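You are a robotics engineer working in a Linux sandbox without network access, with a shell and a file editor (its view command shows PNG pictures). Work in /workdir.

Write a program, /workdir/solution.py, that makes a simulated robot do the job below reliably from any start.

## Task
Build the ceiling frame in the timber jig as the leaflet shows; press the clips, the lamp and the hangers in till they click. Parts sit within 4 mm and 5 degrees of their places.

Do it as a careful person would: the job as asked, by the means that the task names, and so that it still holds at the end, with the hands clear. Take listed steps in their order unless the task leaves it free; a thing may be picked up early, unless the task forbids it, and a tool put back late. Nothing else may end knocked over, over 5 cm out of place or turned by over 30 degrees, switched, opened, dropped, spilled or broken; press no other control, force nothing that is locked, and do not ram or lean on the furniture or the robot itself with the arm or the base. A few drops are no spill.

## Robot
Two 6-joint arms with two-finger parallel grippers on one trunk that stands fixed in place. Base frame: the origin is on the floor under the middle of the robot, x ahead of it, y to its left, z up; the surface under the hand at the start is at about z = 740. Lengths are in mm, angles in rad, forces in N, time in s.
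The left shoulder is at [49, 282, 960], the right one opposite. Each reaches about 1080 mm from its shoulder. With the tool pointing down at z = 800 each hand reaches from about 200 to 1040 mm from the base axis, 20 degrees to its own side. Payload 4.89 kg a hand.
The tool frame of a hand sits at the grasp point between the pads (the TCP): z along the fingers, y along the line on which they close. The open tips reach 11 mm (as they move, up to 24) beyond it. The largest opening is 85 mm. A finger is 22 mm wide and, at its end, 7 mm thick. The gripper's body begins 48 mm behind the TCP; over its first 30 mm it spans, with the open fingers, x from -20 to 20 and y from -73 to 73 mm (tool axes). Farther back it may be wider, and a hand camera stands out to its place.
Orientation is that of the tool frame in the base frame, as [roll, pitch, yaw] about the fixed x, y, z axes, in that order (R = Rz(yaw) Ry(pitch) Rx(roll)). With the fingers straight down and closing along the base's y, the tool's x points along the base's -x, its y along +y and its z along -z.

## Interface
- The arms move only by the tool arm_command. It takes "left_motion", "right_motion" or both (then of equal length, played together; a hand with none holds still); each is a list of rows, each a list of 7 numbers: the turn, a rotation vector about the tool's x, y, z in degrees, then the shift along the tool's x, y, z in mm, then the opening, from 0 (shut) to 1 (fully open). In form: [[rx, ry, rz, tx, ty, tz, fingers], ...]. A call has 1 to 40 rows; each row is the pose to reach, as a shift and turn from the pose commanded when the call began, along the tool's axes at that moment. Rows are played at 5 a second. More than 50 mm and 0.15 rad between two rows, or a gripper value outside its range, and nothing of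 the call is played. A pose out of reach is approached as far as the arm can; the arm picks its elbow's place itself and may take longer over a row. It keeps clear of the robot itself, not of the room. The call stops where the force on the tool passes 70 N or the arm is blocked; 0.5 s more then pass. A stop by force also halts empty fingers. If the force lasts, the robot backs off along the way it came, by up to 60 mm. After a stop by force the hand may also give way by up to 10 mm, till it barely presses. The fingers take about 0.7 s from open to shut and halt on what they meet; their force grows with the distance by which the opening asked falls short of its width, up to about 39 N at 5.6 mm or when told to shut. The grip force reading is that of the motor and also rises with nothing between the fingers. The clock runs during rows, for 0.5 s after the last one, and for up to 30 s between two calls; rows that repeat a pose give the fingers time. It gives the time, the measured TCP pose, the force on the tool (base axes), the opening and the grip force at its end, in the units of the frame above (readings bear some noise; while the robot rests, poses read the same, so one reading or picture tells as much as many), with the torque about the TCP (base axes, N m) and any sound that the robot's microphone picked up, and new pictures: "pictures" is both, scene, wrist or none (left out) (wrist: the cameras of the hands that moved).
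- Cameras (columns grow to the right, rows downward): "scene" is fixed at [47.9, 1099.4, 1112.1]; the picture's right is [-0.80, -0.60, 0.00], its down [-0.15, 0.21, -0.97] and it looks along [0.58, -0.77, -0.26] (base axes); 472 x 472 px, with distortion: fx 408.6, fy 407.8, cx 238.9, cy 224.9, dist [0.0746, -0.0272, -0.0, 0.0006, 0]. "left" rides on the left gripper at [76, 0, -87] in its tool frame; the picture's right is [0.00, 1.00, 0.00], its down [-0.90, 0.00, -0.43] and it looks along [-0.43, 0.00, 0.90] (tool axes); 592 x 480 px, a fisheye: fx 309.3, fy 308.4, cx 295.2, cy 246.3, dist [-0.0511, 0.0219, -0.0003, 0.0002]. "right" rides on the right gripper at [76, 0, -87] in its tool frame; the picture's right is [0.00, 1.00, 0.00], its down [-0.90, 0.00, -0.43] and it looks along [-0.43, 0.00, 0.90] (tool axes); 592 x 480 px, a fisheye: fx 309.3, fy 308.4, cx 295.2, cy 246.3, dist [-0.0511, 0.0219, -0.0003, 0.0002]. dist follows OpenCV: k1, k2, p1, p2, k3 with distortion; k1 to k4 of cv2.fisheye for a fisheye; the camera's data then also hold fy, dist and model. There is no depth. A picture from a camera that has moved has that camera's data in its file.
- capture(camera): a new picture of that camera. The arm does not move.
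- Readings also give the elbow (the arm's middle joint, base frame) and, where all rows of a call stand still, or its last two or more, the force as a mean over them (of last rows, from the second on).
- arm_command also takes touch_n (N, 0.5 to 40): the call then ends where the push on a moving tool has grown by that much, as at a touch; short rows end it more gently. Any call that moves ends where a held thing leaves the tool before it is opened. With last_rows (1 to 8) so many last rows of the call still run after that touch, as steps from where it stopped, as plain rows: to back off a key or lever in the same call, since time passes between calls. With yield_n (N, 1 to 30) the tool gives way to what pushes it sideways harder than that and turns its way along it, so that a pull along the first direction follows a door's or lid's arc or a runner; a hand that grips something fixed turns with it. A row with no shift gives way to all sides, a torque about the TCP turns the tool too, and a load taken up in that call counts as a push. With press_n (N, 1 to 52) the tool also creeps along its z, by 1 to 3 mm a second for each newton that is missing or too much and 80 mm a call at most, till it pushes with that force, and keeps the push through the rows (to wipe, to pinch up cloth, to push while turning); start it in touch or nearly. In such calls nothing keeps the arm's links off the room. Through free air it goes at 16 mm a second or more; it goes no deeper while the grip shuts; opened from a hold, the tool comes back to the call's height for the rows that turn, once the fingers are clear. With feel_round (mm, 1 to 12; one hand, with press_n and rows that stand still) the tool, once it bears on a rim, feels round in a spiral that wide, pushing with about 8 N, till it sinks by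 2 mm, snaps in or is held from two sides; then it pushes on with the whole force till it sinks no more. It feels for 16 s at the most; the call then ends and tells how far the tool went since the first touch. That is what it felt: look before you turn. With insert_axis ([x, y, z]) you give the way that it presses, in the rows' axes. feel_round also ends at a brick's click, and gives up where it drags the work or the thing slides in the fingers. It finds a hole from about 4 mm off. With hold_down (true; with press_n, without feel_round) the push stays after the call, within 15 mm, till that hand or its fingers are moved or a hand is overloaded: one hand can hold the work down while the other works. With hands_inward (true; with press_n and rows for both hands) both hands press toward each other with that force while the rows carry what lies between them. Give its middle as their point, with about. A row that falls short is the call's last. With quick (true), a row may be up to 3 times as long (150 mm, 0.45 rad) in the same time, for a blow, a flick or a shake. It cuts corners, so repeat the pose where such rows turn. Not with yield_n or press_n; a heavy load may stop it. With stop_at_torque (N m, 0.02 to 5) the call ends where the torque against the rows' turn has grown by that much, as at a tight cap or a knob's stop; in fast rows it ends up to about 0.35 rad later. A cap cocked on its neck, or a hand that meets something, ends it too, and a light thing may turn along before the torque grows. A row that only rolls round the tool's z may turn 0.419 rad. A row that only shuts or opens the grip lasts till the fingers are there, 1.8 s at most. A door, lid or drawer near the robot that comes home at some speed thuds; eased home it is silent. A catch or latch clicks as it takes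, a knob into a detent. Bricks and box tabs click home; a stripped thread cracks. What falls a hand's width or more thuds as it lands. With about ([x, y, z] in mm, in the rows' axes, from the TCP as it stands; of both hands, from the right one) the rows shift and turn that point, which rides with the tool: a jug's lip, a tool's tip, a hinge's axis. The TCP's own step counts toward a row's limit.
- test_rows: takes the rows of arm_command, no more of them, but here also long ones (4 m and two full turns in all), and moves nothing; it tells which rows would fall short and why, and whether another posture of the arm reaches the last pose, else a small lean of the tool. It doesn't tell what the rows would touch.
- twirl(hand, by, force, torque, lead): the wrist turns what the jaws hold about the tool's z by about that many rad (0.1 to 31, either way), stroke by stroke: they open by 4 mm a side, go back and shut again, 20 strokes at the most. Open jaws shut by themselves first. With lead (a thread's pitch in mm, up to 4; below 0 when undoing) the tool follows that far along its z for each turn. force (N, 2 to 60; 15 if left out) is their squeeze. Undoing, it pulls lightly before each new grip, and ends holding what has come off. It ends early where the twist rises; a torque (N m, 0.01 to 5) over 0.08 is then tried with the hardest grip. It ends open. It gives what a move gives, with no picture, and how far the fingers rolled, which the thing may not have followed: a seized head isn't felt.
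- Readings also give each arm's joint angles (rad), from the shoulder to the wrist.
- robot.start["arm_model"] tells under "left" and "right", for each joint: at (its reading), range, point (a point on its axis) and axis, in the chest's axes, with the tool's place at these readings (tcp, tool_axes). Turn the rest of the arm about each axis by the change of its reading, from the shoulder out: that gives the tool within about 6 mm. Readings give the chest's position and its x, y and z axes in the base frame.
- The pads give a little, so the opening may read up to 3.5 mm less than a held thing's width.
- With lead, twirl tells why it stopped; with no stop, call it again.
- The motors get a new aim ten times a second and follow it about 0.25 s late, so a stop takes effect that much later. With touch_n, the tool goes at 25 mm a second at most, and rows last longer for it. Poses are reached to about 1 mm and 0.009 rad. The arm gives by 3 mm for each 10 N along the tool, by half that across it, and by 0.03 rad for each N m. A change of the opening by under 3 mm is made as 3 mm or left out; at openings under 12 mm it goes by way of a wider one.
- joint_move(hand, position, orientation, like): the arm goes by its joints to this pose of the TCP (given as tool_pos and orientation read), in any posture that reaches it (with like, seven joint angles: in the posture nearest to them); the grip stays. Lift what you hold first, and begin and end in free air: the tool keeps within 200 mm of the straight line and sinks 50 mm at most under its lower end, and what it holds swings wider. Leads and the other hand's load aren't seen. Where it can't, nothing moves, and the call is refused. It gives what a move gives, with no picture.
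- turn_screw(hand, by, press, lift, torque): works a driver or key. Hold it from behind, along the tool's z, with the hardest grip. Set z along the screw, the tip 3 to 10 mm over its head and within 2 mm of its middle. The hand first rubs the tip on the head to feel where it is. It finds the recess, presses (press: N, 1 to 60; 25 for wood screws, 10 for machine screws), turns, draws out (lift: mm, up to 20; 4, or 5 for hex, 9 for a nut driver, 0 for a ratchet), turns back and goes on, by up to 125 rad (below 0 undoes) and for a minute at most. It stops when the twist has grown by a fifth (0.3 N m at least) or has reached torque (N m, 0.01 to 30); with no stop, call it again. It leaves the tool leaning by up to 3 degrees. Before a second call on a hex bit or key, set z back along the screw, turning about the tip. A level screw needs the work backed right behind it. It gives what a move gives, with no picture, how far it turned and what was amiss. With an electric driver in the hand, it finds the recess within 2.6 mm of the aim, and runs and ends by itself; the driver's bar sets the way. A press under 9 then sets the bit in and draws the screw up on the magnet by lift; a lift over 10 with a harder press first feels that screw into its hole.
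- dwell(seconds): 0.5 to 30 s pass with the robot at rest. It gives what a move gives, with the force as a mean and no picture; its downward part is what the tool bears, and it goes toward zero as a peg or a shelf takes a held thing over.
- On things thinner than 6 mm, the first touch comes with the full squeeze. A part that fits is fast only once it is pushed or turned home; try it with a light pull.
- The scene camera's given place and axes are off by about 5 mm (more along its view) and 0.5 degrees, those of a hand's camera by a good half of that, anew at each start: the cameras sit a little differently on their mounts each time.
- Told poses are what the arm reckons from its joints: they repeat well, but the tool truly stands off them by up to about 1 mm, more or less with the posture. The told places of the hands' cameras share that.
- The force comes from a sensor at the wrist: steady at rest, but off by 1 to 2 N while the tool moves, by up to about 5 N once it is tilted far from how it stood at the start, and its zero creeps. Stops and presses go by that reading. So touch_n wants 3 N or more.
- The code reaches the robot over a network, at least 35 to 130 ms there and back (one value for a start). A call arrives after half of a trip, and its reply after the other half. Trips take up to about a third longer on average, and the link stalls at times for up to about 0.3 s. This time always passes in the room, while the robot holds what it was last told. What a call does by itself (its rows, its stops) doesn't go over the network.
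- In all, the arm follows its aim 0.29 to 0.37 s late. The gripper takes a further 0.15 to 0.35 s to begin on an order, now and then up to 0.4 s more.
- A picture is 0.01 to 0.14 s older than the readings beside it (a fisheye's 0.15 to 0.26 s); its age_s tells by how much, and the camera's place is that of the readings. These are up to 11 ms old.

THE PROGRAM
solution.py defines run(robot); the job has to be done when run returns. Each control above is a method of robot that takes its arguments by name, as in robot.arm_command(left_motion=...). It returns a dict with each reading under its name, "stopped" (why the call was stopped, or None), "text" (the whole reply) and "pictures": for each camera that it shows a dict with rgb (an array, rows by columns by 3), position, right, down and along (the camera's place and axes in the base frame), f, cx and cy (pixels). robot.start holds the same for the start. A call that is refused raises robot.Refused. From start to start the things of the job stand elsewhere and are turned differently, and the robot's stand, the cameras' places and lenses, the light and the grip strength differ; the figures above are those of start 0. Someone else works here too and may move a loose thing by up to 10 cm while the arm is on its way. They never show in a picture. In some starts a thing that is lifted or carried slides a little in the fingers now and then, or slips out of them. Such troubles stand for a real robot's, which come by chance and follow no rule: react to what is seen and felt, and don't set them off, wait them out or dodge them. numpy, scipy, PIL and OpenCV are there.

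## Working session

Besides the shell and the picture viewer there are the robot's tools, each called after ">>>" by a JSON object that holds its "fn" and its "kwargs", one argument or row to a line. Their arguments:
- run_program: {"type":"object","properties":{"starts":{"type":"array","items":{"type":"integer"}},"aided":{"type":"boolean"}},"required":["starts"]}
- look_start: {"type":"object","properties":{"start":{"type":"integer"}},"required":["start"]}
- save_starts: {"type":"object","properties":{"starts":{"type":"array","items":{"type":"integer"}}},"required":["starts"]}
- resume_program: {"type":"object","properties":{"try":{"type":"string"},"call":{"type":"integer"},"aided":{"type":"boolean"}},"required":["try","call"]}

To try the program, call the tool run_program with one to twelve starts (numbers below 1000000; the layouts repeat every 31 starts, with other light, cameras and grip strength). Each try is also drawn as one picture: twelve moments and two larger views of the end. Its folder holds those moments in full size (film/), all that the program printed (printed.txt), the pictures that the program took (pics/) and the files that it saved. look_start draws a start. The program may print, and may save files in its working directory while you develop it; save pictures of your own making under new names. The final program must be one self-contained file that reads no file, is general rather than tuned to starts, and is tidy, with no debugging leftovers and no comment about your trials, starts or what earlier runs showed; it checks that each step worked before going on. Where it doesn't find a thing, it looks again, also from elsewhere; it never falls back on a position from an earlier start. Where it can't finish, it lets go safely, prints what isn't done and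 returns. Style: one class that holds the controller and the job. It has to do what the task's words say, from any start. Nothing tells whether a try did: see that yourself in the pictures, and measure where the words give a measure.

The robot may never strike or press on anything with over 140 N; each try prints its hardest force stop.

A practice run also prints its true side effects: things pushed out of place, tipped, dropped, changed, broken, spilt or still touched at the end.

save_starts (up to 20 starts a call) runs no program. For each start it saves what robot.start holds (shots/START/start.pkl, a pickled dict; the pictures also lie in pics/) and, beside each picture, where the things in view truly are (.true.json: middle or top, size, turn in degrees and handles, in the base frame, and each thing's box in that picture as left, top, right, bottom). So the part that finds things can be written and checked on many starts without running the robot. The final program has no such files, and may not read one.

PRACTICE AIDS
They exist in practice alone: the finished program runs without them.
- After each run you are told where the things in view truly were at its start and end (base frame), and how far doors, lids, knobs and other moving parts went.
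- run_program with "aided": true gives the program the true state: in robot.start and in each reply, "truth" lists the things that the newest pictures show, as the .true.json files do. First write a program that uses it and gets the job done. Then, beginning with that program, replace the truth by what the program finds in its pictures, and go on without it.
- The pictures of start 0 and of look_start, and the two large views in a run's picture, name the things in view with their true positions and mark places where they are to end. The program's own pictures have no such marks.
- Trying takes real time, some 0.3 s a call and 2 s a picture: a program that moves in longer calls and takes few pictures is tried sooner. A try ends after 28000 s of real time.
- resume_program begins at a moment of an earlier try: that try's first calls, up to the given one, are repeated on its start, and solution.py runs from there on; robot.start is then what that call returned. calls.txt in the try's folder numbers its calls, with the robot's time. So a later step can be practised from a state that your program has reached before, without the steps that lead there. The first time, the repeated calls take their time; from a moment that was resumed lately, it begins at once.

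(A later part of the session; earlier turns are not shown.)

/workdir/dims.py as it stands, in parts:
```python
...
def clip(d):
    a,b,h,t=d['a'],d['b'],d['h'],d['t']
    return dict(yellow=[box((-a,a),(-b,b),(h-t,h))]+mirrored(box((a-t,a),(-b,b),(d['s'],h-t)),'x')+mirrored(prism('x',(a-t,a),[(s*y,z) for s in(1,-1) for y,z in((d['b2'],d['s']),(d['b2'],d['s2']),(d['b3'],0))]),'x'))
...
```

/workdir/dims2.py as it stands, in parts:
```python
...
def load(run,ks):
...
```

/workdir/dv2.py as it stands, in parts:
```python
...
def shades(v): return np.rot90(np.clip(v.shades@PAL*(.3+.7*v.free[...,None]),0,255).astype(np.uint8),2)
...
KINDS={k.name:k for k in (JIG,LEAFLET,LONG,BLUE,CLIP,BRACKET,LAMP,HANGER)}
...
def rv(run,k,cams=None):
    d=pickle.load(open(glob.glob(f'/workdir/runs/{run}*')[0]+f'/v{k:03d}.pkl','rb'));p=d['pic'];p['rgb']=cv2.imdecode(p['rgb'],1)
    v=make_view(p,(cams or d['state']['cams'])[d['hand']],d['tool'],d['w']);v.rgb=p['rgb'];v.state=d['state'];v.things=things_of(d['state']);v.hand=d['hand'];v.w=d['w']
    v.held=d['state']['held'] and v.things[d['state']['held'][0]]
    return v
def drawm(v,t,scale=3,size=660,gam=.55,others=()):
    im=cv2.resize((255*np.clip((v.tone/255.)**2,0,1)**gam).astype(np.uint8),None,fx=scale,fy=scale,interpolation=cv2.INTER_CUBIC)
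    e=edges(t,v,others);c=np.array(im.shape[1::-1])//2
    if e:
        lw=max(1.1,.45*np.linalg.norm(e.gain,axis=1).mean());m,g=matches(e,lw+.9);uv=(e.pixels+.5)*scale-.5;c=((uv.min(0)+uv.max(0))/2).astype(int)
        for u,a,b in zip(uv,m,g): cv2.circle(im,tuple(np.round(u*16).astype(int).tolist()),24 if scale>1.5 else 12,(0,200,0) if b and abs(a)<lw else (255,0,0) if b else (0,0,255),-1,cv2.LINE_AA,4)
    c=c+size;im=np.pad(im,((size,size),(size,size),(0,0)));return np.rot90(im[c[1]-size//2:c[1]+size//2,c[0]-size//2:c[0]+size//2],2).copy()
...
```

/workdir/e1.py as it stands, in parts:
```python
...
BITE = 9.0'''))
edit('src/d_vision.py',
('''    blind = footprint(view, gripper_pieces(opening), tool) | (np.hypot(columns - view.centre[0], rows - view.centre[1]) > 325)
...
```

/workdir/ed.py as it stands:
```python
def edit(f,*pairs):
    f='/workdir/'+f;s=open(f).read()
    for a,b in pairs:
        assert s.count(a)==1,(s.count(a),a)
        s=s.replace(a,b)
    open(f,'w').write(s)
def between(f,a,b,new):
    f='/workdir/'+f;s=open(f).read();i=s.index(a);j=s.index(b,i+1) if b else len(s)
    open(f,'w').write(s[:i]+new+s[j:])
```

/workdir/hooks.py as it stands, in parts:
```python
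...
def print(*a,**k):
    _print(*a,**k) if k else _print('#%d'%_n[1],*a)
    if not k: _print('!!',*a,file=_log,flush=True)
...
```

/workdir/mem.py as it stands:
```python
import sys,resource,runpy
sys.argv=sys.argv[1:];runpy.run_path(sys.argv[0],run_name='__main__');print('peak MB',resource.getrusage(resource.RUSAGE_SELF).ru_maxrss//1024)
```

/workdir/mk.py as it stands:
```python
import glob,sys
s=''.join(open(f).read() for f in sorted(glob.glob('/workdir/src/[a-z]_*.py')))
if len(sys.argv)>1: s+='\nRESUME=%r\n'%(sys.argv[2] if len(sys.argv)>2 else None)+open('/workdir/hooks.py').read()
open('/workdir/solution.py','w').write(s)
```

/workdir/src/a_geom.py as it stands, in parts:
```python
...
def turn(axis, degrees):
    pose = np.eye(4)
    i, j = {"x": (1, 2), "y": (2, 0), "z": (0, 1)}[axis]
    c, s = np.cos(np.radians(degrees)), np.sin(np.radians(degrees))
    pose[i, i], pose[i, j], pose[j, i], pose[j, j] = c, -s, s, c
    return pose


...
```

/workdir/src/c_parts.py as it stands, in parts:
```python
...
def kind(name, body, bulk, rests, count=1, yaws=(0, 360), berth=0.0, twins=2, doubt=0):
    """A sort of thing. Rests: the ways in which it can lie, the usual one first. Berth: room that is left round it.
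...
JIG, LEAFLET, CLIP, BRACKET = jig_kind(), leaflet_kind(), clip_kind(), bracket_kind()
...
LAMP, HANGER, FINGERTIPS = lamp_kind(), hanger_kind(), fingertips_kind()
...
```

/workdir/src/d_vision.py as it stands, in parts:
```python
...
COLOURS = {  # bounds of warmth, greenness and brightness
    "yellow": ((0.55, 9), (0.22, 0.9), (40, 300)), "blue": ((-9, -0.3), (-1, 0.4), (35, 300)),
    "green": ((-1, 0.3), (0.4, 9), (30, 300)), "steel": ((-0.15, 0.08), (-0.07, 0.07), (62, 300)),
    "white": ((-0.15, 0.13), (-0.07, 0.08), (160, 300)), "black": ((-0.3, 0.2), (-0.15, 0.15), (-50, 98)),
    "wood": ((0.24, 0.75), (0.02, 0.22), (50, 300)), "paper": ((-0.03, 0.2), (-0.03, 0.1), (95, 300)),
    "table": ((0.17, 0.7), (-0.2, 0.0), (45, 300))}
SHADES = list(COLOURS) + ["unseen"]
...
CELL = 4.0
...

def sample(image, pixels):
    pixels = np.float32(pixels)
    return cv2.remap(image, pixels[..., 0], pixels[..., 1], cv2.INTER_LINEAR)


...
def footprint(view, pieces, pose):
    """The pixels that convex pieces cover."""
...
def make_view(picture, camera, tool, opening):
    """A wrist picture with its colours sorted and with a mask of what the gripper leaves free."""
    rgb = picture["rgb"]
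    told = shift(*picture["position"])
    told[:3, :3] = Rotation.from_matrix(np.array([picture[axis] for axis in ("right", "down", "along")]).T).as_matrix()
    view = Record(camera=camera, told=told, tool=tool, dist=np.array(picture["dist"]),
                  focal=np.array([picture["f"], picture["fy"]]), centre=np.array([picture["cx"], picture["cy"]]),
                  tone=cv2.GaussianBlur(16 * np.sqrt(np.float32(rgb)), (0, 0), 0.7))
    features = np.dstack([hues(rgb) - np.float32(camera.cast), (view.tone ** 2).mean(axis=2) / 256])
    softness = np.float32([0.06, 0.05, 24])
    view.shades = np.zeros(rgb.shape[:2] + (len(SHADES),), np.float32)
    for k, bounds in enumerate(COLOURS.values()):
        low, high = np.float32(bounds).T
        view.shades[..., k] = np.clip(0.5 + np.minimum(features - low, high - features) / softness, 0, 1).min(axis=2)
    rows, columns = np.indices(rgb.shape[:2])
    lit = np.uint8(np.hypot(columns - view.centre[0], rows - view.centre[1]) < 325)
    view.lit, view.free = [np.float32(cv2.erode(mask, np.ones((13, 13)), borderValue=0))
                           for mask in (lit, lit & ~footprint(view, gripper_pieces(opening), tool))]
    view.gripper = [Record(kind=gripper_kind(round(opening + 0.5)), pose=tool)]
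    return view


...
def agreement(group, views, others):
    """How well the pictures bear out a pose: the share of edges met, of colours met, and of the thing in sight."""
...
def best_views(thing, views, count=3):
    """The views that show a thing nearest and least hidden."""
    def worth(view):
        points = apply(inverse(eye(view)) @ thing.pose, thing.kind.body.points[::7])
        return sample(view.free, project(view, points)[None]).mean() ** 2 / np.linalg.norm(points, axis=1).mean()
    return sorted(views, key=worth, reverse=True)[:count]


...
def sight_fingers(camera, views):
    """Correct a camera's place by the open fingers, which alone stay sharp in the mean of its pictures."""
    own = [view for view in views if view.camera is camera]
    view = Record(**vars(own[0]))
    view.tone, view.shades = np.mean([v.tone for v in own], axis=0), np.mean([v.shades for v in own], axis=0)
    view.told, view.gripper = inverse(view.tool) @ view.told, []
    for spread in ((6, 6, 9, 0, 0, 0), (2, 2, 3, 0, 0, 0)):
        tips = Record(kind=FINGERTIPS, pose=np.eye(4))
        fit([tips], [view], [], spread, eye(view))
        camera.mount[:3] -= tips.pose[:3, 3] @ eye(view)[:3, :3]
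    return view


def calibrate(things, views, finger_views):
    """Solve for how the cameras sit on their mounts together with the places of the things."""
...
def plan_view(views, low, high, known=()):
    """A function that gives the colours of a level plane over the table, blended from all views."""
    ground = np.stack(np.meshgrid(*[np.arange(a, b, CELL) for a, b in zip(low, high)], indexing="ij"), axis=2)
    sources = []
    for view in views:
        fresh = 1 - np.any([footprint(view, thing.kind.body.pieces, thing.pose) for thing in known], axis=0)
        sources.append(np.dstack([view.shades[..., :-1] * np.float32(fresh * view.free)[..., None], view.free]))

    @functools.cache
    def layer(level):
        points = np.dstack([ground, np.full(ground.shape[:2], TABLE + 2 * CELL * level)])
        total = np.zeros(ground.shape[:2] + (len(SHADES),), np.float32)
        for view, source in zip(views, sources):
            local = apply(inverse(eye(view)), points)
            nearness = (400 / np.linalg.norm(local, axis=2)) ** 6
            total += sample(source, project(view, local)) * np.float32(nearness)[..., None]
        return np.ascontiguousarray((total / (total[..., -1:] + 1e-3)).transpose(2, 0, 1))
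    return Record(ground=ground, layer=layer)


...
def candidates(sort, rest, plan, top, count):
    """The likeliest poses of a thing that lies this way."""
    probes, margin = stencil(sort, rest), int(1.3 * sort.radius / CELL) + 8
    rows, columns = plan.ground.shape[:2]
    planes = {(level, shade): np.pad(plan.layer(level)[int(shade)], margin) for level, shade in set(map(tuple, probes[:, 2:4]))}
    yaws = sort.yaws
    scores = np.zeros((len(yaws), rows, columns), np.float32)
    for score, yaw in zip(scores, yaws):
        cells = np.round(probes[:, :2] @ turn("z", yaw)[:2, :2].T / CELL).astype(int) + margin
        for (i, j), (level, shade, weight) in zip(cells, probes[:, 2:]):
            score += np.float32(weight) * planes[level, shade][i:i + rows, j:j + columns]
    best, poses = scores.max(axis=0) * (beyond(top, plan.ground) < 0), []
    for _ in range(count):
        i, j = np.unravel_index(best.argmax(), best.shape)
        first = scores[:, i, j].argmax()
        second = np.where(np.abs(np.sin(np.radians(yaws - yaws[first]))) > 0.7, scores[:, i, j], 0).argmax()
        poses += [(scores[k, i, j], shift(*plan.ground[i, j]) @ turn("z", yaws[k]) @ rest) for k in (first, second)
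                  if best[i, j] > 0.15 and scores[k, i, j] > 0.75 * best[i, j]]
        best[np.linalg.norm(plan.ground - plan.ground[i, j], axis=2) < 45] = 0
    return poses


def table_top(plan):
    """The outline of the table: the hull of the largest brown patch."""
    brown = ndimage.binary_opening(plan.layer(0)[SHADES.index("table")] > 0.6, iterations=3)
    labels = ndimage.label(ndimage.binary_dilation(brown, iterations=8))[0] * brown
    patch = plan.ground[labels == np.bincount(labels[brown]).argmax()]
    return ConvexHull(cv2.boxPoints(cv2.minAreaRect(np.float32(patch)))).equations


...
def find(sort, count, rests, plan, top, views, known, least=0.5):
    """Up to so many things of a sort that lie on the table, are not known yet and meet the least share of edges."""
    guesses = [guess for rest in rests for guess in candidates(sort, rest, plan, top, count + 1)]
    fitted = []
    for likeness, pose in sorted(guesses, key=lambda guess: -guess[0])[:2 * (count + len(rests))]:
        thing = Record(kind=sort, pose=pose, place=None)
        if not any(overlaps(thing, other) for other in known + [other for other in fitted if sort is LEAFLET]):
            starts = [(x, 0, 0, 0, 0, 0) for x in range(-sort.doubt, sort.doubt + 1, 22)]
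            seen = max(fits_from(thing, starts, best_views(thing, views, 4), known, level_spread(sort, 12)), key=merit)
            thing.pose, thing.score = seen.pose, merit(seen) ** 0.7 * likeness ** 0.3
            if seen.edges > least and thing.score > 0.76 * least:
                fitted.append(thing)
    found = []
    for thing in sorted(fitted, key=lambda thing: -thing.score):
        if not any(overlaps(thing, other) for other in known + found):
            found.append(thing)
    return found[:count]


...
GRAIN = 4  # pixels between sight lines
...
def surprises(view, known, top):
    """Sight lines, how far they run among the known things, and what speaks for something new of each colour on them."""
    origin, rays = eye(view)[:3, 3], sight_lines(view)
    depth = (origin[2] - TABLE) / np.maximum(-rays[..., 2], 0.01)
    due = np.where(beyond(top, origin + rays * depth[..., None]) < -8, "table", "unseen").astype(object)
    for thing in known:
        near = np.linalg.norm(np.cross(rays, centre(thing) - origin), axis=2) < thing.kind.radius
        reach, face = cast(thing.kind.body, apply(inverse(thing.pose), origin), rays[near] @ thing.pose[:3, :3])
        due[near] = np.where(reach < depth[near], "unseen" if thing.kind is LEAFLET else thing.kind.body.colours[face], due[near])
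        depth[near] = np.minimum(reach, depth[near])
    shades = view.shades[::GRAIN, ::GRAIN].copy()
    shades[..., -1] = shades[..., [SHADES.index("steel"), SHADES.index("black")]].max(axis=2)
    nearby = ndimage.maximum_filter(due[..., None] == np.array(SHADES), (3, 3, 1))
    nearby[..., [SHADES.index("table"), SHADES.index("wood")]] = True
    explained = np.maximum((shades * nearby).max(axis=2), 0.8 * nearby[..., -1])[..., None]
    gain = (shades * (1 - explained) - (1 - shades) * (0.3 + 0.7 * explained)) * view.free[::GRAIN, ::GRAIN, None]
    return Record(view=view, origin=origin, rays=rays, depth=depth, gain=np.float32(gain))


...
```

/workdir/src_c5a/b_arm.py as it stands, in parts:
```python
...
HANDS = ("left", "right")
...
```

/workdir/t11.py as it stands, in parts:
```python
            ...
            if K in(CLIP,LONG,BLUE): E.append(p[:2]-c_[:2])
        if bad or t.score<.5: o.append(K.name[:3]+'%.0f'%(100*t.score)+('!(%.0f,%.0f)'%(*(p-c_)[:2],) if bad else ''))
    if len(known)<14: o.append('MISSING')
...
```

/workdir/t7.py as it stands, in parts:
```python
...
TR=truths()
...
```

```bash
cd /workdir && for s in 21 28 46 47; do echo == $s; ls runs/015_start$s | head -20; tail -3 runs/015_start$s/log.txt 2>/dev/null | cut -c1-200; done; cat dv2.py
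```

```text
== 21
log.txt
pics
printed.txt
solution.py
v000.pkl
v001.pkl
v002.pkl
v003.pkl
v004.pkl
v005.pkl
v006.pkl
v007.pkl
     fit finger [ 0.  -0.   0.1  0.   0.   0. ] e0.73 c0.87 sh1.00
     fit finger [-0.6 -1.6  1.1  0.  -0.   0. ] e0.77 c0.78 sh1.00
     fit finger [ 0. -0.  0.  0.  0.  0.] e0.76 c0.77 sh1.00
== 28
log.txt
pics
printed.txt
solution.py
v000.pkl
v001.pkl
v002.pkl
v003.pkl
v004.pkl
v005.pkl
v006.pkl
v007.pkl
     fit finger [-0.  -0.  -0.1  0.  -0.   0. ] e0.77 c0.87 sh1.00
     fit finger [-2.2  0.4  0.5 -0.  -0.   0. ] e0.71 c0.86 sh1.00
     fit finger [-0. -0.  0.  0. -0. -0.] e0.73 c0.86 sh1.00
== 46
calls.txt
film
film.png
log.txt
pics
printed.txt
solution.py
v000.pkl
v001.pkl
v002.pkl
v003.pkl
v004.pkl
v005.pkl
v006.pkl
v007.pkl
     fit finger [ 0. -0.  0.  0. -0. -0.] e0.70 c0.84 sh1.00
     fit finger [-0.9 -2.   1.1  0.  -0.   0. ] e0.76 c0.81 sh1.00
     fit finger [-0. -0.  0.  0. -0.  0.] e0.77 c0.80 sh1.00
== 47
log.txt
pics
printed.txt
solution.py
v000.pkl
v001.pkl
v002.pkl
v003.pkl
v004.pkl
v005.pkl
v006.pkl
v007.pkl
     fit finger [ 0.  0.  0. -0. -0.  0.] e0.76 c0.79 sh1.00
     fit finger [-3.4 -2.4  0.1  0.  -0.   0. ] e0.77 c0.79 sh1.00
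     fit finger [-0.  -0.   0.1  0.  -0.   0. ] e0.78 c0.79 sh1.00
import glob,pickle,sys,re,ast,time
for f in sorted(glob.glob('/workdir/src/[a-e]_*.py')): exec(compile(open(f).read(),f,'exec'))
from dv import grid,mkview
from t7 import TR,SV,LEAF,survey
np.set_printoptions(precision=2,suppress=True,linewidth=220)
def views_of(s):
    S=pickle.load(open(f'/workdir/runs/007_start{s}/survey.pkl','rb'))
    cams={d['hand']:Record(mount=np.zeros(6),cast=colour_cast(d['pic']['rgb'])) for d in S[:2]}
    V=[]
    for d in S: v=make_view(d['pic'],cams[d['hand']],d['tool'],d['w']);v.rgb=d['pic']['rgb'];V.append(v)
    return V,cams
def draw(v,things,scale=1,others=None,size=None,gam=.8):
    im=cv2.resize((255*np.clip((v.tone/255.)**2,0,1)**gam).astype(np.uint8),None,fx=scale,fy=scale,interpolation=cv2.INTER_CUBIC);c=None
    for t in things:
        e=edges(t,v,things if others is None else others)
        if e:
            uv=(e.pixels+.5)*scale-.5
            if c is None: c=((uv.min(0)+uv.max(0))/2).astype(int)
            for u in uv: cv2.circle(im,tuple(np.round(u*16).astype(int).tolist()),10 if scale<1.5 else 16,(255,0,0),-1,cv2.LINE_AA,4)
    if size:
        c=(np.array(im.shape[1::-1])//2 if c is None else c)+size;im=np.pad(im,((size,size),(size,size),(0,0)));im=im[c[1]-size//2:c[1]+size//2,c[0]-size//2:c[0]+size//2]
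    return np.rot90(im,2).copy()
PAL=np.array([(255,220,0),(0,60,255),(0,255,0),(110,130,150),(145,125,105),(255,0,255),(150,80,0),(0,90,60),(30,0,0),(0,0,0)])
def shades(v): return np.rot90(np.clip(v.shades@PAL*(.3+.7*v.free[...,None]),0,255).astype(np.uint8),2)
def tool_of(p):
    z=np.array([-.43,0,.9]);z=unit(z);M=shift(76,0,-87);M[:3,:3]=np.array([[0,1,0],np.cross(z,[0,1,0]),z]).T
    return mkview(p).told@inverse(M)
KINDS={k.name:k for k in (JIG,LEAFLET,LONG,BLUE,CLIP,BRACKET,LAMP,HANGER)}
def things_of(st): return [Record(kind=KINDS[n],pose=p,place=pl) for n,p,pl in st['things']]
def rv(run,k,cams=None):
    d=pickle.load(open(glob.glob(f'/workdir/runs/{run}*')[0]+f'/v{k:03d}.pkl','rb'));p=d['pic'];p['rgb']=cv2.imdecode(p['rgb'],1)
    v=make_view(p,(cams or d['state']['cams'])[d['hand']],d['tool'],d['w']);v.rgb=p['rgb'];v.state=d['state'];v.things=things_of(d['state']);v.hand=d['hand'];v.w=d['w']
    v.held=d['state']['held'] and v.things[d['state']['held'][0]]
    return v
def drawm(v,t,scale=3,size=660,gam=.55,others=()):
    im=cv2.resize((255*np.clip((v.tone/255.)**2,0,1)**gam).astype(np.uint8),None,fx=scale,fy=scale,interpolation=cv2.INTER_CUBIC)
    e=edges(t,v,others);c=np.array(im.shape[1::-1])//2
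    if e:
        lw=max(1.1,.45*np.linalg.norm(e.gain,axis=1).mean());m,g=matches(e,lw+.9);uv=(e.pixels+.5)*scale-.5;c=((uv.min(0)+uv.max(0))/2).astype(int)
        for u,a,b in zip(uv,m,g): cv2.circle(im,tuple(np.round(u*16).astype(int).tolist()),24 if scale>1.5 else 12,(0,200,0) if b and abs(a)<lw else (255,0,0) if b else (0,0,255),-1,cv2.LINE_AA,4)
    c=c+size;im=np.pad(im,((size,size),(size,size),(0,0)));return np.rot90(im[c[1]-size//2:c[1]+size//2,c[0]-size//2:c[0]+size//2],2).copy()
def rt(run,k): return pickle.load(open(glob.glob(f'/workdir/runs/{run}*')[0]+f'/v{k:03d}.pkl','rb'))
def nv(run): return len(glob.glob(glob.glob(f'/workdir/runs/{run}*')[0]+'/v*.pkl'))
```

```bash
cd /workdir && export OMP_NUM_THREADS=1 OPENBLAS_NUM_THREADS=1 && cat > /tmp/e.py <<'EOF'
from ed import *
edit('src/d_vision.py',
('''def sample(image, pixels):
    pixels = np.float32(pixels)
    return cv2.remap(image, pixels[..., 0], pixels[..., 1], cv2.INTER_LINEAR)
''','''def shares(image):
    """Images of shares from 0 to 1 are kept as bytes."""
    return image / np.float32(255) if image.dtype == np.uint8 else image


def sample(image, pixels):
    pixels = np.float32(pixels)
    return shares(cv2.remap(image, pixels[..., 0], pixels[..., 1], cv2.INTER_LINEAR))
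'''),
('''(len(SHADES),), np.float32)
    for k, bounds''','''(len(SHADES),), np.uint8)
    for k, bounds in enumerate(COLOURS.values()):
        low, high = np.float32(bounds).T
        inside = (np.minimum(features - low, high - features) / softness).min(axis=2)
        view.shades[..., k] = 255 * np.clip(0.5 + inside, 0, 1)
    for k, boundsXX'''),
('''    for k, boundsXX in enumerate(COLOURS.values()):
        low, high = np.float32(bounds).T
        view.shades[..., k] = np.clip(0.5 + np.minimum(features - low, high - features) / softness, 0, 1).min(axis=2)
''',''),
('[np.float32(cv2.erode(mask, np.ones((13, 13)), borderValue=0))','[255 * cv2.erode(mask, np.ones((13, 13)), borderValue=0)'),
('''    view.tone, view.shades = np.mean([v.tone for v in own], axis=0), np.mean([v.shades for v in own], axis=0)
''','''    view.tone = sum(other.tone for other in own) / len(own)
    view.shades = sum(other.shades // len(own) for other in own)
'''),
('''        fresh = 1 - np.any([footprint(view, thing.kind.body.pieces, thing.pose) for thing in known], axis=0)
        sources.append(np.dstack([view.shades[..., :-1] * np.float32(fresh * view.free)[..., None], view.free]))
''','''        fresh = view.free > 0
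        for thing in known:
            fresh &= footprint(view, thing.kind.body.pieces, thing.pose) == 0
        sources.append(np.dstack([view.shades[..., :-1] * fresh[..., None], view.free]))
'''),
('''        return np.ascontiguousarray((total / (total[..., -1:] + 1e-3)).transpose(2, 0, 1))
''','''        total *= 255 / (total[..., -1:] + 1e-3)
        return np.ascontiguousarray(total.transpose(2, 0, 1), np.uint8)
'''),
('''    planes = {(level, shade): np.pad(plan.layer(level)[int(shade)], margin) for level, shade in set(map(tuple, probes[:, 2:4]))}
    yaws = sort.yaws
    scores = np.zeros((len(yaws), rows, columns), np.float32)
    for score, yaw in zip(scores, yaws):
        cells = np.round(probes[:, :2] @ turn("z", yaw)[:2, :2].T / CELL).astype(int) + margin
        for (i, j), (level, shade, weight) in zip(cells, probes[:, 2:]):
            score += np.float32(weight) * planes[level, shade][i:i + rows, j:j + columns]
''','''    planes = {(level, shade): np.pad(plan.layer(level)[int(shade)], margin)
              for level, shade in set(map(tuple, probes[:, 2:4]))}
    yaws = sort.yaws
    scores = np.zeros((len(yaws), rows, columns), np.float16)
    for k, yaw in enumerate(yaws):
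        cells = np.round(probes[:, :2] @ turn("z", yaw)[:2, :2].T / CELL).astype(int) + margin
        score = np.zeros((rows, columns), np.float32)
        for (i, j), (level, shade, weight) in zip(cells, probes[:, 2:]):
            score += np.float32(weight / 255) * planes[level, shade][i:i + rows, j:j + columns]
        scores[k] = score
'''),
('plan.layer(0)[SHADES.index("table")] > 0.6','shares(plan.layer(0)[SHADES.index("table")]) > 0.6'),
('shades = view.shades[::GRAIN, ::GRAIN].copy()','shades, free = shares(view.shades[::GRAIN, ::GRAIN]), shares(view.free[::GRAIN, ::GRAIN, None])'),
(' * view.free[::GRAIN, ::GRAIN, None]\n',' * free\n'),
)
EOF
PYTHONPATH=. python /tmp/e.py && sed -n 58,84p src/d_vision.py && time python mem.py t11.py 015_start21
```

```text
        corners = apply(inverse(eye(view)) @ pose, piece)
        points = (corners[:, None] + corners).reshape(-1, 3) / 2
        if (points[:, 2] > 1).any():
            cv2.fillConvexPoly(mask, cv2.convexHull(np.int32(project(view, points[points[:, 2] > 1]))), 1)
    return mask


def make_view(picture, camera, tool, opening):
    """A wrist picture with its colours sorted and with a mask of what the gripper leaves free."""
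    rgb = picture["rgb"]
    told = shift(*picture["position"])
    told[:3, :3] = Rotation.from_matrix(np.array([picture[axis] for axis in ("right", "down", "along")]).T).as_matrix()
    view = Record(camera=camera, told=told, tool=tool, dist=np.array(picture["dist"]),
                  focal=np.array([picture["f"], picture["fy"]]), centre=np.array([picture["cx"], picture["cy"]]),
                  tone=cv2.GaussianBlur(16 * np.sqrt(np.float32(rgb)), (0, 0), 0.7))
    features = np.dstack([hues(rgb) - np.float32(camera.cast), (view.tone ** 2).mean(axis=2) / 256])
    softness = np.float32([0.06, 0.05, 24])
    view.shades = np.zeros(rgb.shape[:2] + (len(SHADES),), np.uint8)
    for k, bounds in enumerate(COLOURS.values()):
        low, high = np.float32(bounds).T
        inside = (np.minimum(features - low, high - features) / softness).min(axis=2)
        view.shades[..., k] = 255 * np.clip(0.5 + inside, 0, 1)
    rows, columns = np.indices(rgb.shape[:2])
    lit = np.uint8(np.hypot(columns - view.centre[0], rows - view.centre[1]) < 325)
    view.lit, view.free = [255 * cv2.erode(mask, np.ones((13, 13)), borderValue=0)
                           for mask in (lit, lit & ~footprint(view, gripper_pieces(opening), tool))]
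    view.gripper = [Record(kind=gripper_kind(round(opening + 0.5)), pose=tool)]
015_start21 47s 1.1
peak MB 259
real	0m48.555s
user	0m45.745s
sys	0m0.661s
```

```bash
cd /workdir && export OMP_NUM_THREADS=1 OPENBLAS_NUM_THREADS=1 && python -m cProfile -o /tmp/p.out t11.py 015_start46 && python -c "
import pstats;pstats.Stats('/tmp/p.out').sort_stats('cumulative').print_stats(28)" | cut -c1-150 | tail -32; python -c "
import pickle,numpy as np
np.set_printoptions(precision=0,suppress=True)
for n,p in pickle.load(open('v/found15.pkl','rb')): print(n,p[:3,3])
from t7 import TR
for t in TR[15]: print(t)"
```

```text
015_start46 49s 0.6

   ncalls  tottime  percall  cumtime  percall filename:lineno(function)
    545/1    0.010    0.000   50.915   50.915 {built-in method builtins.exec}
        1    0.002    0.002   50.915   50.915 t11.py:1(<module>)
        2    0.000    0.000   42.830   21.415 <string>:113(spot_things)
       16    0.002    0.000   42.485    2.655 /workdir/src/d_vision.py:453(find)
      290    0.046    0.000   32.217    0.111 /workdir/src/d_vision.py:229(fit)
       57    0.004    0.000   32.074    0.563 /workdir/src/d_vision.py:244(fits_from)
      580    7.394    0.013   18.569    0.032 /workdir/src/d_vision.py:185(search)
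     1554    0.009    0.000   18.200    0.012 /workdir/src/d_vision.py:181(sightings)
     8078    0.019    0.000   18.191    0.002 /workdir/src/d_vision.py:182(<genexpr>)
     6524    1.088    0.000   18.172    0.003 /workdir/src/d_vision.py:124(edges)
       16    7.422    0.464   10.315    0.645 /workdir/src/d_vision.py:409(candidates)
     6524    1.454    0.000    9.592    0.001 /workdir/src/d_vision.py:104(outline)
    25293    3.208    0.000    8.560    0.000 /workdir/src/a_geom.py:117(cast)
     7217    0.102    0.000    7.446    0.001 /workdir/src/d_vision.py:158(profiles)
     3912    0.129    0.000    4.908    0.001 /workdir/src/d_vision.py:167(matches)
        2    0.024    0.012    4.820    2.410 /workdir/src/d_vision.py:336(calibrate)
    55674    4.555    0.000    4.555    0.000 {method 'reduceat' of 'numpy.ufunc' objects}
      290    0.033    0.000    4.415    0.015 /workdir/src/d_vision.py:272(agreement)
   293643    4.253    0.000    4.253    0.000 {method 'reduce' of 'numpy.ufunc' objects}
    36792    0.137    0.000    3.852    0.000 /workdir/src/d_vision.py:45(sample)
    36792    3.391    0.000    3.391    0.000 {remap}
       22    0.301    0.014    2.504    0.114 /workdir/src/d_vision.py:374(layer)
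    28868    2.241    0.000    2.241    0.000 /workdir/src/d_vision.py:160(line)
    26341    1.157    0.000    1.914    0.000 /workdir/src/d_vision.py:32(project)
    662/1    0.003    0.000    1.566    1.566 <frozen importlib._bootstrap>:1349(_find_and_load)
    660/1    0.002    0.000    1.566    1.566 <frozen importlib._bootstrap>:1304(_find_and_load_unlocked)


jig [835. 150. 740.]
leaflet [1185.  190.  740.]
blue-ended channel [815. 619. 740.]
blue-ended channel [768. -62. 740.]
long channel [785. 460. 740.]
long channel [822. 369. 740.]
cross clip [ 706. -320.  740.]
cross clip [ 843. -278.  740.]
cross clip [ 763. -159.  740.]
cross clip [ 928. -278.  740.]
lamp bracket [ 905. -177.  740.]
ceiling hanger [1015.    4.  756.]
ceiling hanger [1012.  434.  756.]
spot lamp [ 960. -403.  762.]
('blue-ended channel', array([768., -61., 753.]), -2.0, 0.0)
('blue-ended channel', array([814., 619., 753.]), -165.0, 0.0)
('ceiling hanger', array([1004.,  374.,  756.]), 75.0, 90.0)
('ceiling hanger', array([1011.,  -56.,  756.]), 78.0, 90.0)
('cross clip', array([ 706., -321.,  760.]), -16.0, 0.0)
('cross clip', array([ 763., -159.,  760.]), -159.0, 0.0)
('cross clip', array([ 843., -278.,  760.]), -73.0, 0.0)
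('cross clip', array([ 928., -278.,  760.]), -92.0, 0.0)
('lamp bracket', array([ 905., -177.,  753.]), -92.0, 0.0)
('long channel', array([784., 460., 753.]), -1.0, 0.0)
('long channel', array([821., 370., 753.]), 0.0, 0.0)
('spot lamp', array([ 928., -390.,  767.]), -24.0, 83.0)
```

```bash
cd /workdir && export OMP_NUM_THREADS=1 OPENBLAS_NUM_THREADS=1 && python - <<'EOF'
from ed import *
edit('t11.py',("        if bad or t.score<.5:","        ag=agreement([t],best_views(t,V,4),known)\n        if ag.edges<.62: o.append(K.name[:3]+'e%.0f'%(100*ag.edges))\n        if bad or t.score<.5:"))
EOF
(python t11.py 015_start46 015_start28 015_start29 015_start30 015_start45 > o1 2>&1 &) ; python t11.py 015_start47 015_start50 015_start55 015_start58 015_start22 > o2 2>&1; sleep 15; cat o1 o2
```

```text
015_start46 46s leae51 0.6
015_start28 51s 0.9
015_start29 46s 1.4
015_start30 47s spoe58 1.2
015_start47 44s 0.8
015_start50 46s 1.4
015_start55 45s 2.0
015_start58 43s 0.7
015_start22 39s 0.7
```

```bash
cd /workdir && export OMP_NUM_THREADS=1 OPENBLAS_NUM_THREADS=1 && cat > t52.py <<'EOF'
from dv2 import *
a=sys.argv[1];s=int(a.split('start')[1])%31;V=[rv(a,k) for k in range(8)];c={h:Record(mount=np.zeros(6)) for h in HANDS}
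for v in V: v.camera=c[v.hand]
FV=[sight_fingers(m,V) for m in c.values()]
K=[Record(kind=KINDS[n],pose=p) for n,p in pickle.load(open(f'v/found{s}.pkl','rb'))]
calibrate([t for t in K if t.kind not in(LEAFLET,LAMP)],V,FV)
t=[t for t in K if t.kind.name.startswith(sys.argv[2])][0]
print(agreement([t],best_views(t,V,4),K))
from PIL import Image
Image.fromarray(np.vstack([np.hstack(r) for r in np.array([drawm(v,t,float(sys.argv[3]),480,.8,K) for v in best_views(t,V,4)]).reshape(2,2,480,480,3)])).save('v/a.png')
EOF
python t52.py 015_start46 leaf 1
```

```text
namespace(edges=np.float64(0.5025579919366701), colours=np.float64(0.6089287437197111), share=np.float64(0.4682080924855491), score=np.float64(0.5531925584064713), count=210)
```

View /workdir/v/a.png

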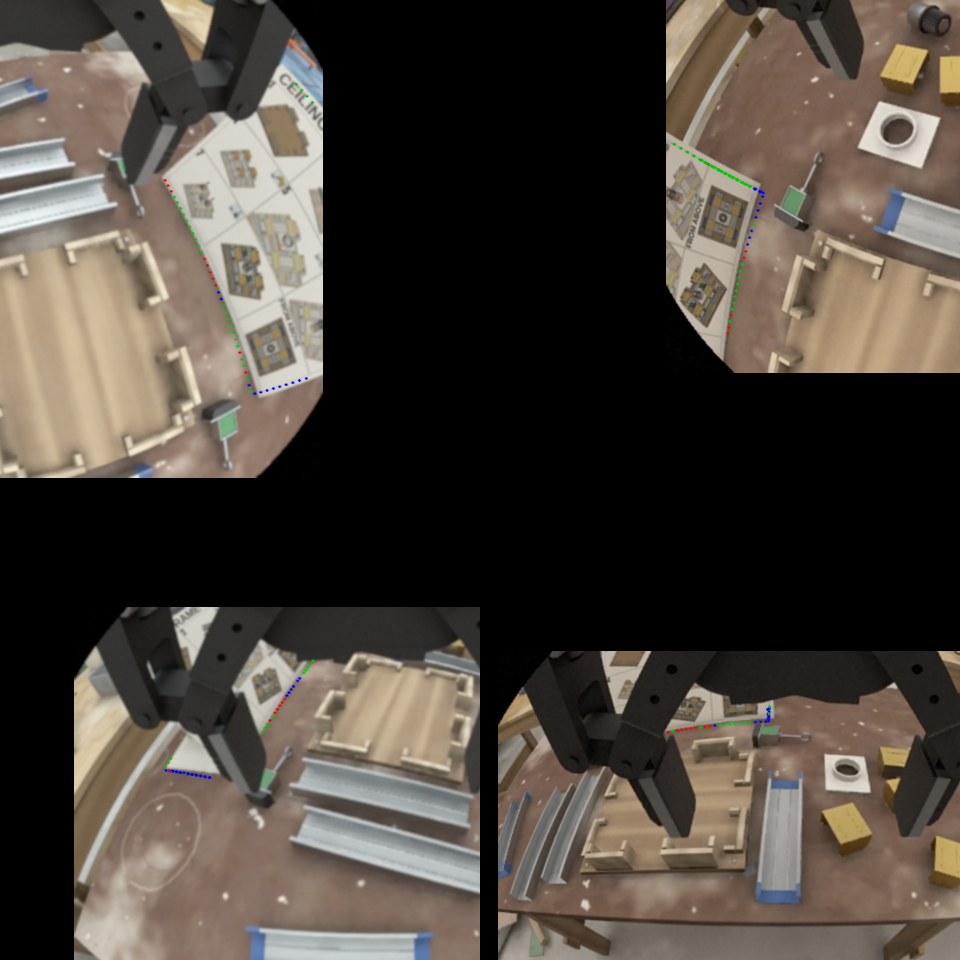

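```bash
cd /workdir && export OMP_NUM_THREADS=1 OPENBLAS_NUM_THREADS=1 && python - <<'EOF'
from ed import *
edit('src/d_vision.py',("""    fitted = []
    for likeness""","""    fitted, least = [], 0.35 if sort is LEAFLET else least
    for likeness"""))
EOF
python mk.py dev && python -c "import solution" && rm -f log.txt
```

```text
(no output)
```

>>> {"fn": "run_program", "kwargs": {
  "starts": [83,90,91,92,65,76],
  "aided": true
}}

```text
start 83: the program ran to its end; ended at 715 s after 302 calls; force stops 0; side effects: none; picture: runs/016_start83/film.png
truly, at the start (base frame, mm): long channel middle [756.0, 266.0, 753.0], turned -7.0 degrees; blue-ended channel middle [696.0, 553.0, 753.0], turned 162.0 degrees; long channel middle [767.0, 373.0, 753.0], turned -6.0 degrees; blue-ended channel middle [660.0, -179.0, 753.0], turned 1.0 degrees; lamp bracket middle [1007.0, -331.0, 753.0], turned -161.0 degrees; cross clip middle [596.0, -276.0, 760.0], turned -97.0 degrees; cross clip middle [606.0, -365.0, 760.0], turned -88.0 degrees; ceiling hanger middle [903.0, 499.0, 756.0], turned -33.0 degrees; cross clip middle [706.0, -315.0, 760.0], turned -86.0 degrees; cross clip middle [684.0, -455.0, 760.0], turned -160.0 degrees; ceiling hanger middle [1022.0, -165.0, 756.0], turned -44.0 degrees; spot lamp middle [806.0, -282.0, 767.0], turned 54.0 degrees
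truly, at the end (base frame, mm): long channel middle [806.0, 50.0, 765.0], turned -90.0 degrees; blue-ended channel middle [735.0, 125.0, 792.0], turned -180.0 degrees; long channel middle [666.0, 50.0, 765.0], turned -90.0 degrees; blue-ended channel middle [736.0, -25.0, 792.0], turned 0.0 degrees; lamp bracket middle [734.0, 50.0, 783.0], turned -90.0 degrees; cross clip middle [805.0, 125.0, 788.0], turned -90.0 degrees; cross clip middle [666.0, 125.0, 788.0], turned -90.0 degrees; ceiling hanger middle [736.0, -25.0, 852.0], turned 180.0 degrees; cross clip middle [666.0, -25.0, 788.0], turned -90.0 degrees; cross clip middle [806.0, -25.0, 788.0], turned -90.0 degrees; ceiling hanger middle [735.0, 125.0, 852.0], turned 180.0 degrees; spot lamp middle [734.0, 50.0, 795.0], turned 165.0 degrees
#52 long channel: the part slipped out of the fingers; looking again
#255 ceiling hanger: the part slipped out of the fingers; looking again
#274 ceiling hanger: the part slipped out of the fingers; looking again

start 90: the program ran to its end; ended at 167 s after 55 calls; force stops 0; side effects: none; picture: runs/016_start90/film.png
truly, at the start (base frame, mm): long channel middle [804.0, 409.0, 753.0], turned -2.0 degrees; blue-ended channel middle [712.0, 628.0, 753.0], turned 8.0 degrees; long channel middle [784.0, 512.0, 753.0], turned -2.0 degrees; blue-ended channel middle [770.0, -56.0, 753.0], turned -2.0 degrees; lamp bracket middle [907.0, -198.0, 753.0], turned 1.0 degrees; cross clip middle [655.0, -322.0, 760.0], turned 169.0 degrees; cross clip middle [707.0, -171.0, 760.0], turned 162.0 degrees; ceiling hanger middle [1083.0, 582.0, 756.0], turned 146.0 degrees; cross clip middle [900.0, -350.0, 760.0], turned -178.0 degrees; cross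 clip middle [815.0, -334.0, 760.0], turned -95.0 degrees; ceiling hanger middle [1039.0, -221.0, 756.0], turned -41.0 degrees; spot lamp middle [1018.0, -107.0, 767.0], turned 166.0 degrees
truly, at the end (base frame, mm): long channel middle [804.0, 409.0, 753.0], turned -2.0 degrees; blue-ended channel middle [712.0, 628.0, 753.0], turned 8.0 degrees; long channel middle [715.0, 200.0, 765.0], turned 90.0 degrees; blue-ended channel middle [770.0, -56.0, 753.0], turned -2.0 degrees; lamp bracket middle [907.0, -198.0, 753.0], turned 1.0 degrees; cross clip middle [655.0, -322.0, 760.0], turned 169.0 degrees; cross clip middle [707.0, -171.0, 760.0], turned 162.0 degrees; ceiling hanger middle [1083.0, 582.0, 756.0], turned 146.0 degrees; cross clip middle [900.0, -350.0, 760.0], turned -178.0 degrees; cross clip middle [815.0, -334.0, 760.0], turned -95.0 degrees; ceiling hanger middle [1039.0, -221.0, 756.0], turned -41.0 degrees; spot lamp middle [1018.0, -107.0, 767.0], turned 166.0 degrees
#54 Stopped: a long channel could not be seated. Not done: long channel, blue-ended channel, blue-ended channel, cross clip, cross clip, cross clip, cross clip, lamp bracket, spot lamp, ceiling hanger, ceiling hanger

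start 91: the program ran to its end; ended at 645 s after 306 calls; force stops 0; side effects: none; picture: runs/016_start91/film.png
truly, at the start (base frame, mm): long channel middle [804.0, 416.0, 753.0], turned -5.0 degrees; blue-ended channel middle [686.0, 679.0, 753.0], turned -131.0 degrees; long channel middle [775.0, 522.0, 753.0], turned 0.0 degrees; blue-ended channel middle [719.0, -24.0, 753.0], turned -7.0 degrees; lamp bracket middle [905.0, -157.0, 753.0], turned -95.0 degrees; cross clip middle [693.0, -265.0, 760.0], turned -130.0 degrees; cross clip middle [605.0, -271.0, 760.0], turned 97.0 degrees; ceiling hanger middle [939.0, 672.0, 756.0], turned 167.0 degrees; cross clip middle [673.0, -130.0, 760.0], turned 143.0 degrees; cross clip middle [803.0, -277.0, 760.0], turned -95.0 degrees; ceiling hanger middle [948.0, 21.0, 756.0], turned 72.0 degrees; spot lamp middle [944.0, -269.0, 767.0], turned -95.0 degrees
truly, at the end (base frame, mm): long channel middle [855.0, 200.0, 765.0], turned -90.0 degrees; blue-ended channel middle [784.0, 274.0, 792.0], turned 180.0 degrees; long channel middle [715.0, 199.0, 765.0], turned 90.0 degrees; blue-ended channel middle [784.0, 124.0, 792.0], turned 0.0 degrees; lamp bracket middle [786.0, 201.0, 783.0], turned -90.0 degrees; cross clip middle [855.0, 275.0, 788.0], turned -90.0 degrees; cross clip middle [715.0, 274.0, 788.0], turned 90.0 degrees; ceiling hanger middle [784.0, 124.0, 852.0], turned 180.0 degrees; cross clip middle [715.0, 124.0, 788.0], turned -90.0 degrees; cross clip middle [855.0, 125.0, 788.0], turned -90.0 degrees; ceiling hanger middle [784.0, 274.0, 852.0], turned -180.0 degrees; spot lamp middle [786.0, 201.0, 795.0], turned -163.0 degrees
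#194 lamp bracket: the grasp missed; looking again

start 92: the program ran to its end; ended at 671 s after 281 calls; force stops 0; side effects: none; picture: runs/016_start92/film.png
truly, at the start (base frame, mm): long channel middle [678.0, 265.0, 753.0], turned -2.0 degrees; blue-ended channel middle [948.0, 512.0, 753.0], turned -85.0 degrees; long channel middle [729.0, 508.0, 753.0], turned 101.0 degrees; blue-ended channel middle [613.0, -184.0, 753.0], turned 1.0 degrees; lamp bracket middle [843.0, -299.0, 753.0], turned -90.0 degrees; cross clip middle [585.0, -284.0, 760.0], turned 58.0 degrees; cross clip middle [637.0, -421.0, 760.0], turned -103.0 degrees; ceiling hanger middle [596.0, 479.0, 756.0], turned 76.0 degrees; cross clip middle [681.0, -303.0, 760.0], turned 92.0 degrees; cross clip middle [784.0, -510.0, 760.0], turned 19.0 degrees; ceiling hanger middle [843.0, -153.0, 756.0], turned 47.0 degrees; spot lamp middle [1002.0, -205.0, 767.0], turned 95.0 degrees; leaflet middle [978.0, 143.0, 873.0], turned -88.0 degrees
truly, at the end (base frame, mm): long channel middle [615.0, 50.0, 765.0], turned 90.0 degrees; blue-ended channel middle [684.0, -25.0, 792.0], turned 180.0 degrees; long channel middle [754.0, 49.0, 765.0], turned 90.0 degrees; blue-ended channel middle [684.0, 125.0, 792.0], turned 180.0 degrees; lamp bracket middle [684.0, 51.0, 783.0], turned 89.0 degrees; cross clip middle [754.0, 124.0, 788.0], turned 90.0 degrees; cross clip middle [614.0, -25.0, 788.0], turned -90.0 degrees; ceiling hanger middle [684.0, -25.0, 852.0], turned -180.0 degrees; cross clip middle [754.0, -26.0, 788.0], turned 90.0 degrees; cross clip middle [615.0, 125.0, 788.0], turned 90.0 degrees; ceiling hanger middle [684.0, 125.0, 852.0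], turned -180.0 degrees; spot lamp middle [684.0, 51.0, 795.0], turned -118.0 degrees
#26 long channel: the grasp missed; looking again
#220 ceiling hanger: the part slipped out of the fingers; looking again

start 65: the program ran to its end; ended at 748 s after 342 calls; force stops 0; side effects: none; picture: runs/016_start65/film.png
truly, at the start (base frame, mm): long channel middle [690.0, 310.0, 753.0], turned -3.0 degrees; blue-ended channel middle [688.0, 508.0, 753.0], turned 1.0 degrees; long channel middle [697.0, 406.0, 753.0], turned -3.0 degrees; blue-ended channel middle [676.0, -115.0, 753.0], turned 2.0 degrees; lamp bracket middle [865.0, -258.0, 753.0], turned -104.0 degrees; cross clip middle [589.0, -256.0, 760.0], turned -160.0 degrees; cross clip middle [583.0, -359.0, 760.0], turned 87.0 degrees; ceiling hanger middle [740.0, 630.0, 756.0], turned -33.0 degrees; cross clip middle [755.0, -238.0, 760.0], turned -101.0 degrees; cross clip middle [743.0, -355.0, 760.0], turned 64.0 degrees; ceiling hanger middle [888.0, -86.0, 756.0], turned -117.0 degrees; spot lamp middle [918.0, -370.0, 767.0], turned 105.0 degrees
truly, at the end (base frame, mm): long channel middle [805.0, 101.0, 765.0], turned -90.0 degrees; blue-ended channel middle [734.0, 175.0, 792.0], turned 0.0 degrees; long channel middle [665.0, 101.0, 765.0], turned 90.0 degrees; blue-ended channel middle [734.0, 25.0, 792.0], turned 0.0 degrees; lamp bracket middle [735.0, 101.0, 783.0], turned -90.0 degrees; cross clip middle [805.0, 176.0, 788.0], turned -90.0 degrees; cross clip middle [805.0, 26.0, 788.0], turned 90.0 degrees; ceiling hanger middle [734.0, 25.0, 852.0], turned -180.0 degrees; cross clip middle [665.0, 26.0, 788.0], turned -90.0 degrees; cross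 clip middle [665.0, 176.0, 788.0], turned 90.0 degrees; ceiling hanger middle [734.0, 175.0, 852.0], turned 179.0 degrees; spot lamp middle [735.0, 101.0, 795.0], turned -90.0 degrees
#81 long channel: no room for the hand with this hold; looking again
#188 cross clip: the part slipped out of the fingers; looking again
#277 ceiling hanger: the grasp missed; looking again

start 76: the program ran to its end; ended at 995 s after 370 calls; force stops 0; side effects: none; picture: runs/016_start76/film.png
truly, at the start (base frame, mm): long channel middle [758.0, 418.0, 753.0], turned 1.0 degrees; blue-ended channel middle [763.0, 701.0, 753.0], turned 104.0 degrees; long channel middle [762.0, 510.0, 753.0], turned 4.0 degrees; blue-ended channel middle [707.0, -16.0, 753.0], turned 0.0 degrees; lamp bracket middle [732.0, -233.0, 753.0], turned 7.0 degrees; cross clip middle [655.0, -107.0, 760.0], turned 7.0 degrees; cross clip middle [720.0, -383.0, 760.0], turned -55.0 degrees; ceiling hanger middle [999.0, 495.0, 756.0], turned -126.0 degrees; cross clip middle [762.0, -117.0, 760.0], turned -26.0 degrees; cross clip middle [1065.0, -209.0, 760.0], turned -172.0 degrees; ceiling hanger middle [983.0, -106.0, 756.0], turned 82.0 degrees; spot lamp middle [839.0, -232.0, 767.0], turned 88.0 degrees
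truly, at the end (base frame, mm): long channel middle [854.0, 200.0, 765.0], turned -90.0 degrees; blue-ended channel middle [785.0, 275.0, 792.0], turned 0.0 degrees; long channel middle [715.0, 200.0, 765.0], turned 90.0 degrees; blue-ended channel middle [784.0, 125.0, 792.0], turned 0.0 degrees; lamp bracket middle [785.0, 200.0, 783.0], turned 90.0 degrees; cross clip middle [854.0, 275.0, 788.0], turned 90.0 degrees; cross clip middle [715.0, 125.0, 788.0], turned -89.0 degrees; ceiling hanger middle [784.0, 125.0, 852.0], turned 180.0 degrees; cross clip middle [715.0, 275.0, 788.0], turned 90.0 degrees; cross clip middle [854.0, 125.0, 788.0], turned 90.0 degrees; ceiling hanger middle [785.0, 275.0, 852.0], turned 180.0 degrees; spot lamp middle [785.0, 200.0, 795.0], turned -136.0 degrees
#43 long channel: the fingers met something; looking again
#302 ceiling hanger: the part is not where it was; looking again
#312 ceiling hanger: the part is not where it was; looking again
#322 ceiling hanger: the part is not where it was; looking again
#332 ceiling hanger: the part is not where it was; looking again
#342 ceiling hanger: the part is not where it was; looking again
```

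```bash
cd /workdir && export OMP_NUM_THREADS=1 OPENBLAS_NUM_THREADS=1 && cat lg.py t51.py; grep -v "^  #\|fit finger" runs/016_start90/log.txt | cut -c1-420
```

```text
import sys,re,glob
f=glob.glob(f'/workdir/runs/{sys.argv[1]}*/log.txt')[0];a,b=int(sys.argv[2]),int(sys.argv[3]);n=0;brief=len(sys.argv)>4
for l in open(f):
    m=re.match(r'\s+#(\d+)',l)
    if m: n=int(m[1])
    if a<=n<=b and not(brief and m and 'pic' not in l and 'row' not in l and 'heard' not in l):
        l=re.sub(r'\s+',' ',l).replace("{'touch_n': ",'T').replace('}','').replace('[ ','[').replace(' ]',']').replace('-0. ','0 ').replace('0. ','0 ').replace(' (left hand)','').replace(' (right hand)','').replace("{'heard': ",'')
        print(l.strip()[:170])
from t14 import *
from t50 import plot
L=layouts();ims=[]
for s,x,y in [eval(a) for a in sys.argv[1:]]:
    T,top=L[s];ims.append(plot(T,top));p=min(T,key=lambda t:np.linalg.norm(centre(t)[:2]-(x,y)));O=[t for t in T if t is not p]
    print(s,p.kind.name,centre(p).round(),'z',p.pose[:3,2],'x',p.pose[:3,0])
    for h in HANDS:
        o=[]
        for g in p.kind.grasps:
            tool=p.pose@g.pose
            if abs(tool[2,1])<.9 and tool[2,2]<-.2:
                j=[posture(h,backed(tool,d))[0][0] for d in (0,70)];sl=np.min([np.minimum(q-JOINT_LOW,JOINT_HIGH-q) for q in j],0)
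                if sl.min()>-.05:
                    B=hand_balls(round(g.width+9));P=[backed(tool,d) for d in(0,28,55)]
                    o.append('w%d t%d jaw%.2f j%d %.2f c%.0f tab%.0f'%(g.width,tilt(tool),tool[2,1],sl.argmin(),sl.min(),clearance(h,P,B,O).min(),(apply(tool,B[:,:3])[:,2]-B[:,3]).min()-TABLE))
        print('    ',h,len(o),*sorted(set(o))[:10],sep=' | ')
grid(ims,2)
   survey [('jig', 786, 200, 0.77), ('leaf', 1113, 176, 0.79), ('blue', 712, 628, 0.86), ('blue', 772, -57, 0.84), ('long', 785, 512, 0.77), ('cros', 709, -172, 0.81), ('cros', 657, -322, 0.8), ('cros', 816, -335, 0.8), ('cros', 902, -351, 0.79), ('lamp', 908, -198, 0.73), ('ceil', 1082, 583, 0.72), ('ceil', 1040, -221, 0.71), ('spot', 1020, -107, 0.6), ('long', 806, 409, 0.61)] [-1.8  -0.24 -0.44 -0.22  0.26  0.06] 
== long channel direct left cost 3.7 from [785.1 512.4 753.5] to [716.3 200.2 752. ] tilt 15,15
     fit long c [ 1.  -0.3  0.  -0.  -0.  -0. ] e0.98 c0.99 sh0.86
     inhand [-0.4 -0.2 -0.8  0.1  0.  -0.2] e0.80
     HELD true [ 3.  -0.3 14.1] mine [ 0.3 -0.2 13.8] tilt 0 0 yaw -2.0 -2
     inhand [ 0.  -1.9  0.1  0.   0.1 -0. ] e0.87
     HELD true [ 3.  -0.6 14.4] mine [ 0.4 -2.1 13.9] tilt 0 0 yaw 90.0 90
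     fit jig [ 0.2  1.7  0.2  0.  -0.   0. ] e0.86 c0.81 sh0.25
   * touch [0.1 0.1 0.7]
     fit jig [0.4 1.7 0.2 0.  0.  0. ] e0.76 c0.61 sh0.51
     fit long c [ 0.   0.3 -0.  -0.  -0.  -0.1] e0.99 c0.97 sh0.83
   * seated [ 0.   0.3 -0.  -0.  -0.  -0.1] 0.99
== long channel None
   survey [('jig', 786, 200, 0.77), ('leaf', 1113, 176, 0.79), ('blue', 712, 628, 0.86), ('blue', 772, -57, 0.82), ('cros', 709, -172, 0.81), ('cros', 657, -322, 0.8), ('cros', 816, -335, 0.79), ('cros', 902, -351, 0.79), ('lamp', 907, -198, 0.75), ('ceil', 1082, 582, 0.71), ('ceil', 1040, -221, 0.69), ('spot', 1020, -107, 0.59), ('long', 807, 409, 0.63)] [-1.8  -0.24 -0.44 -0.22  0.26  0.06] [ 2.33  0.74 -3.09  0.15
== long channel None
!! Stopped: a long channel could not be seated. Not done: long channel, blue-ended channel, blue-ended channel, cross clip, cross clip, cross clip, cross clip, lamp bracket, spot lamp, ceiling hanger, ceiling hanger
```

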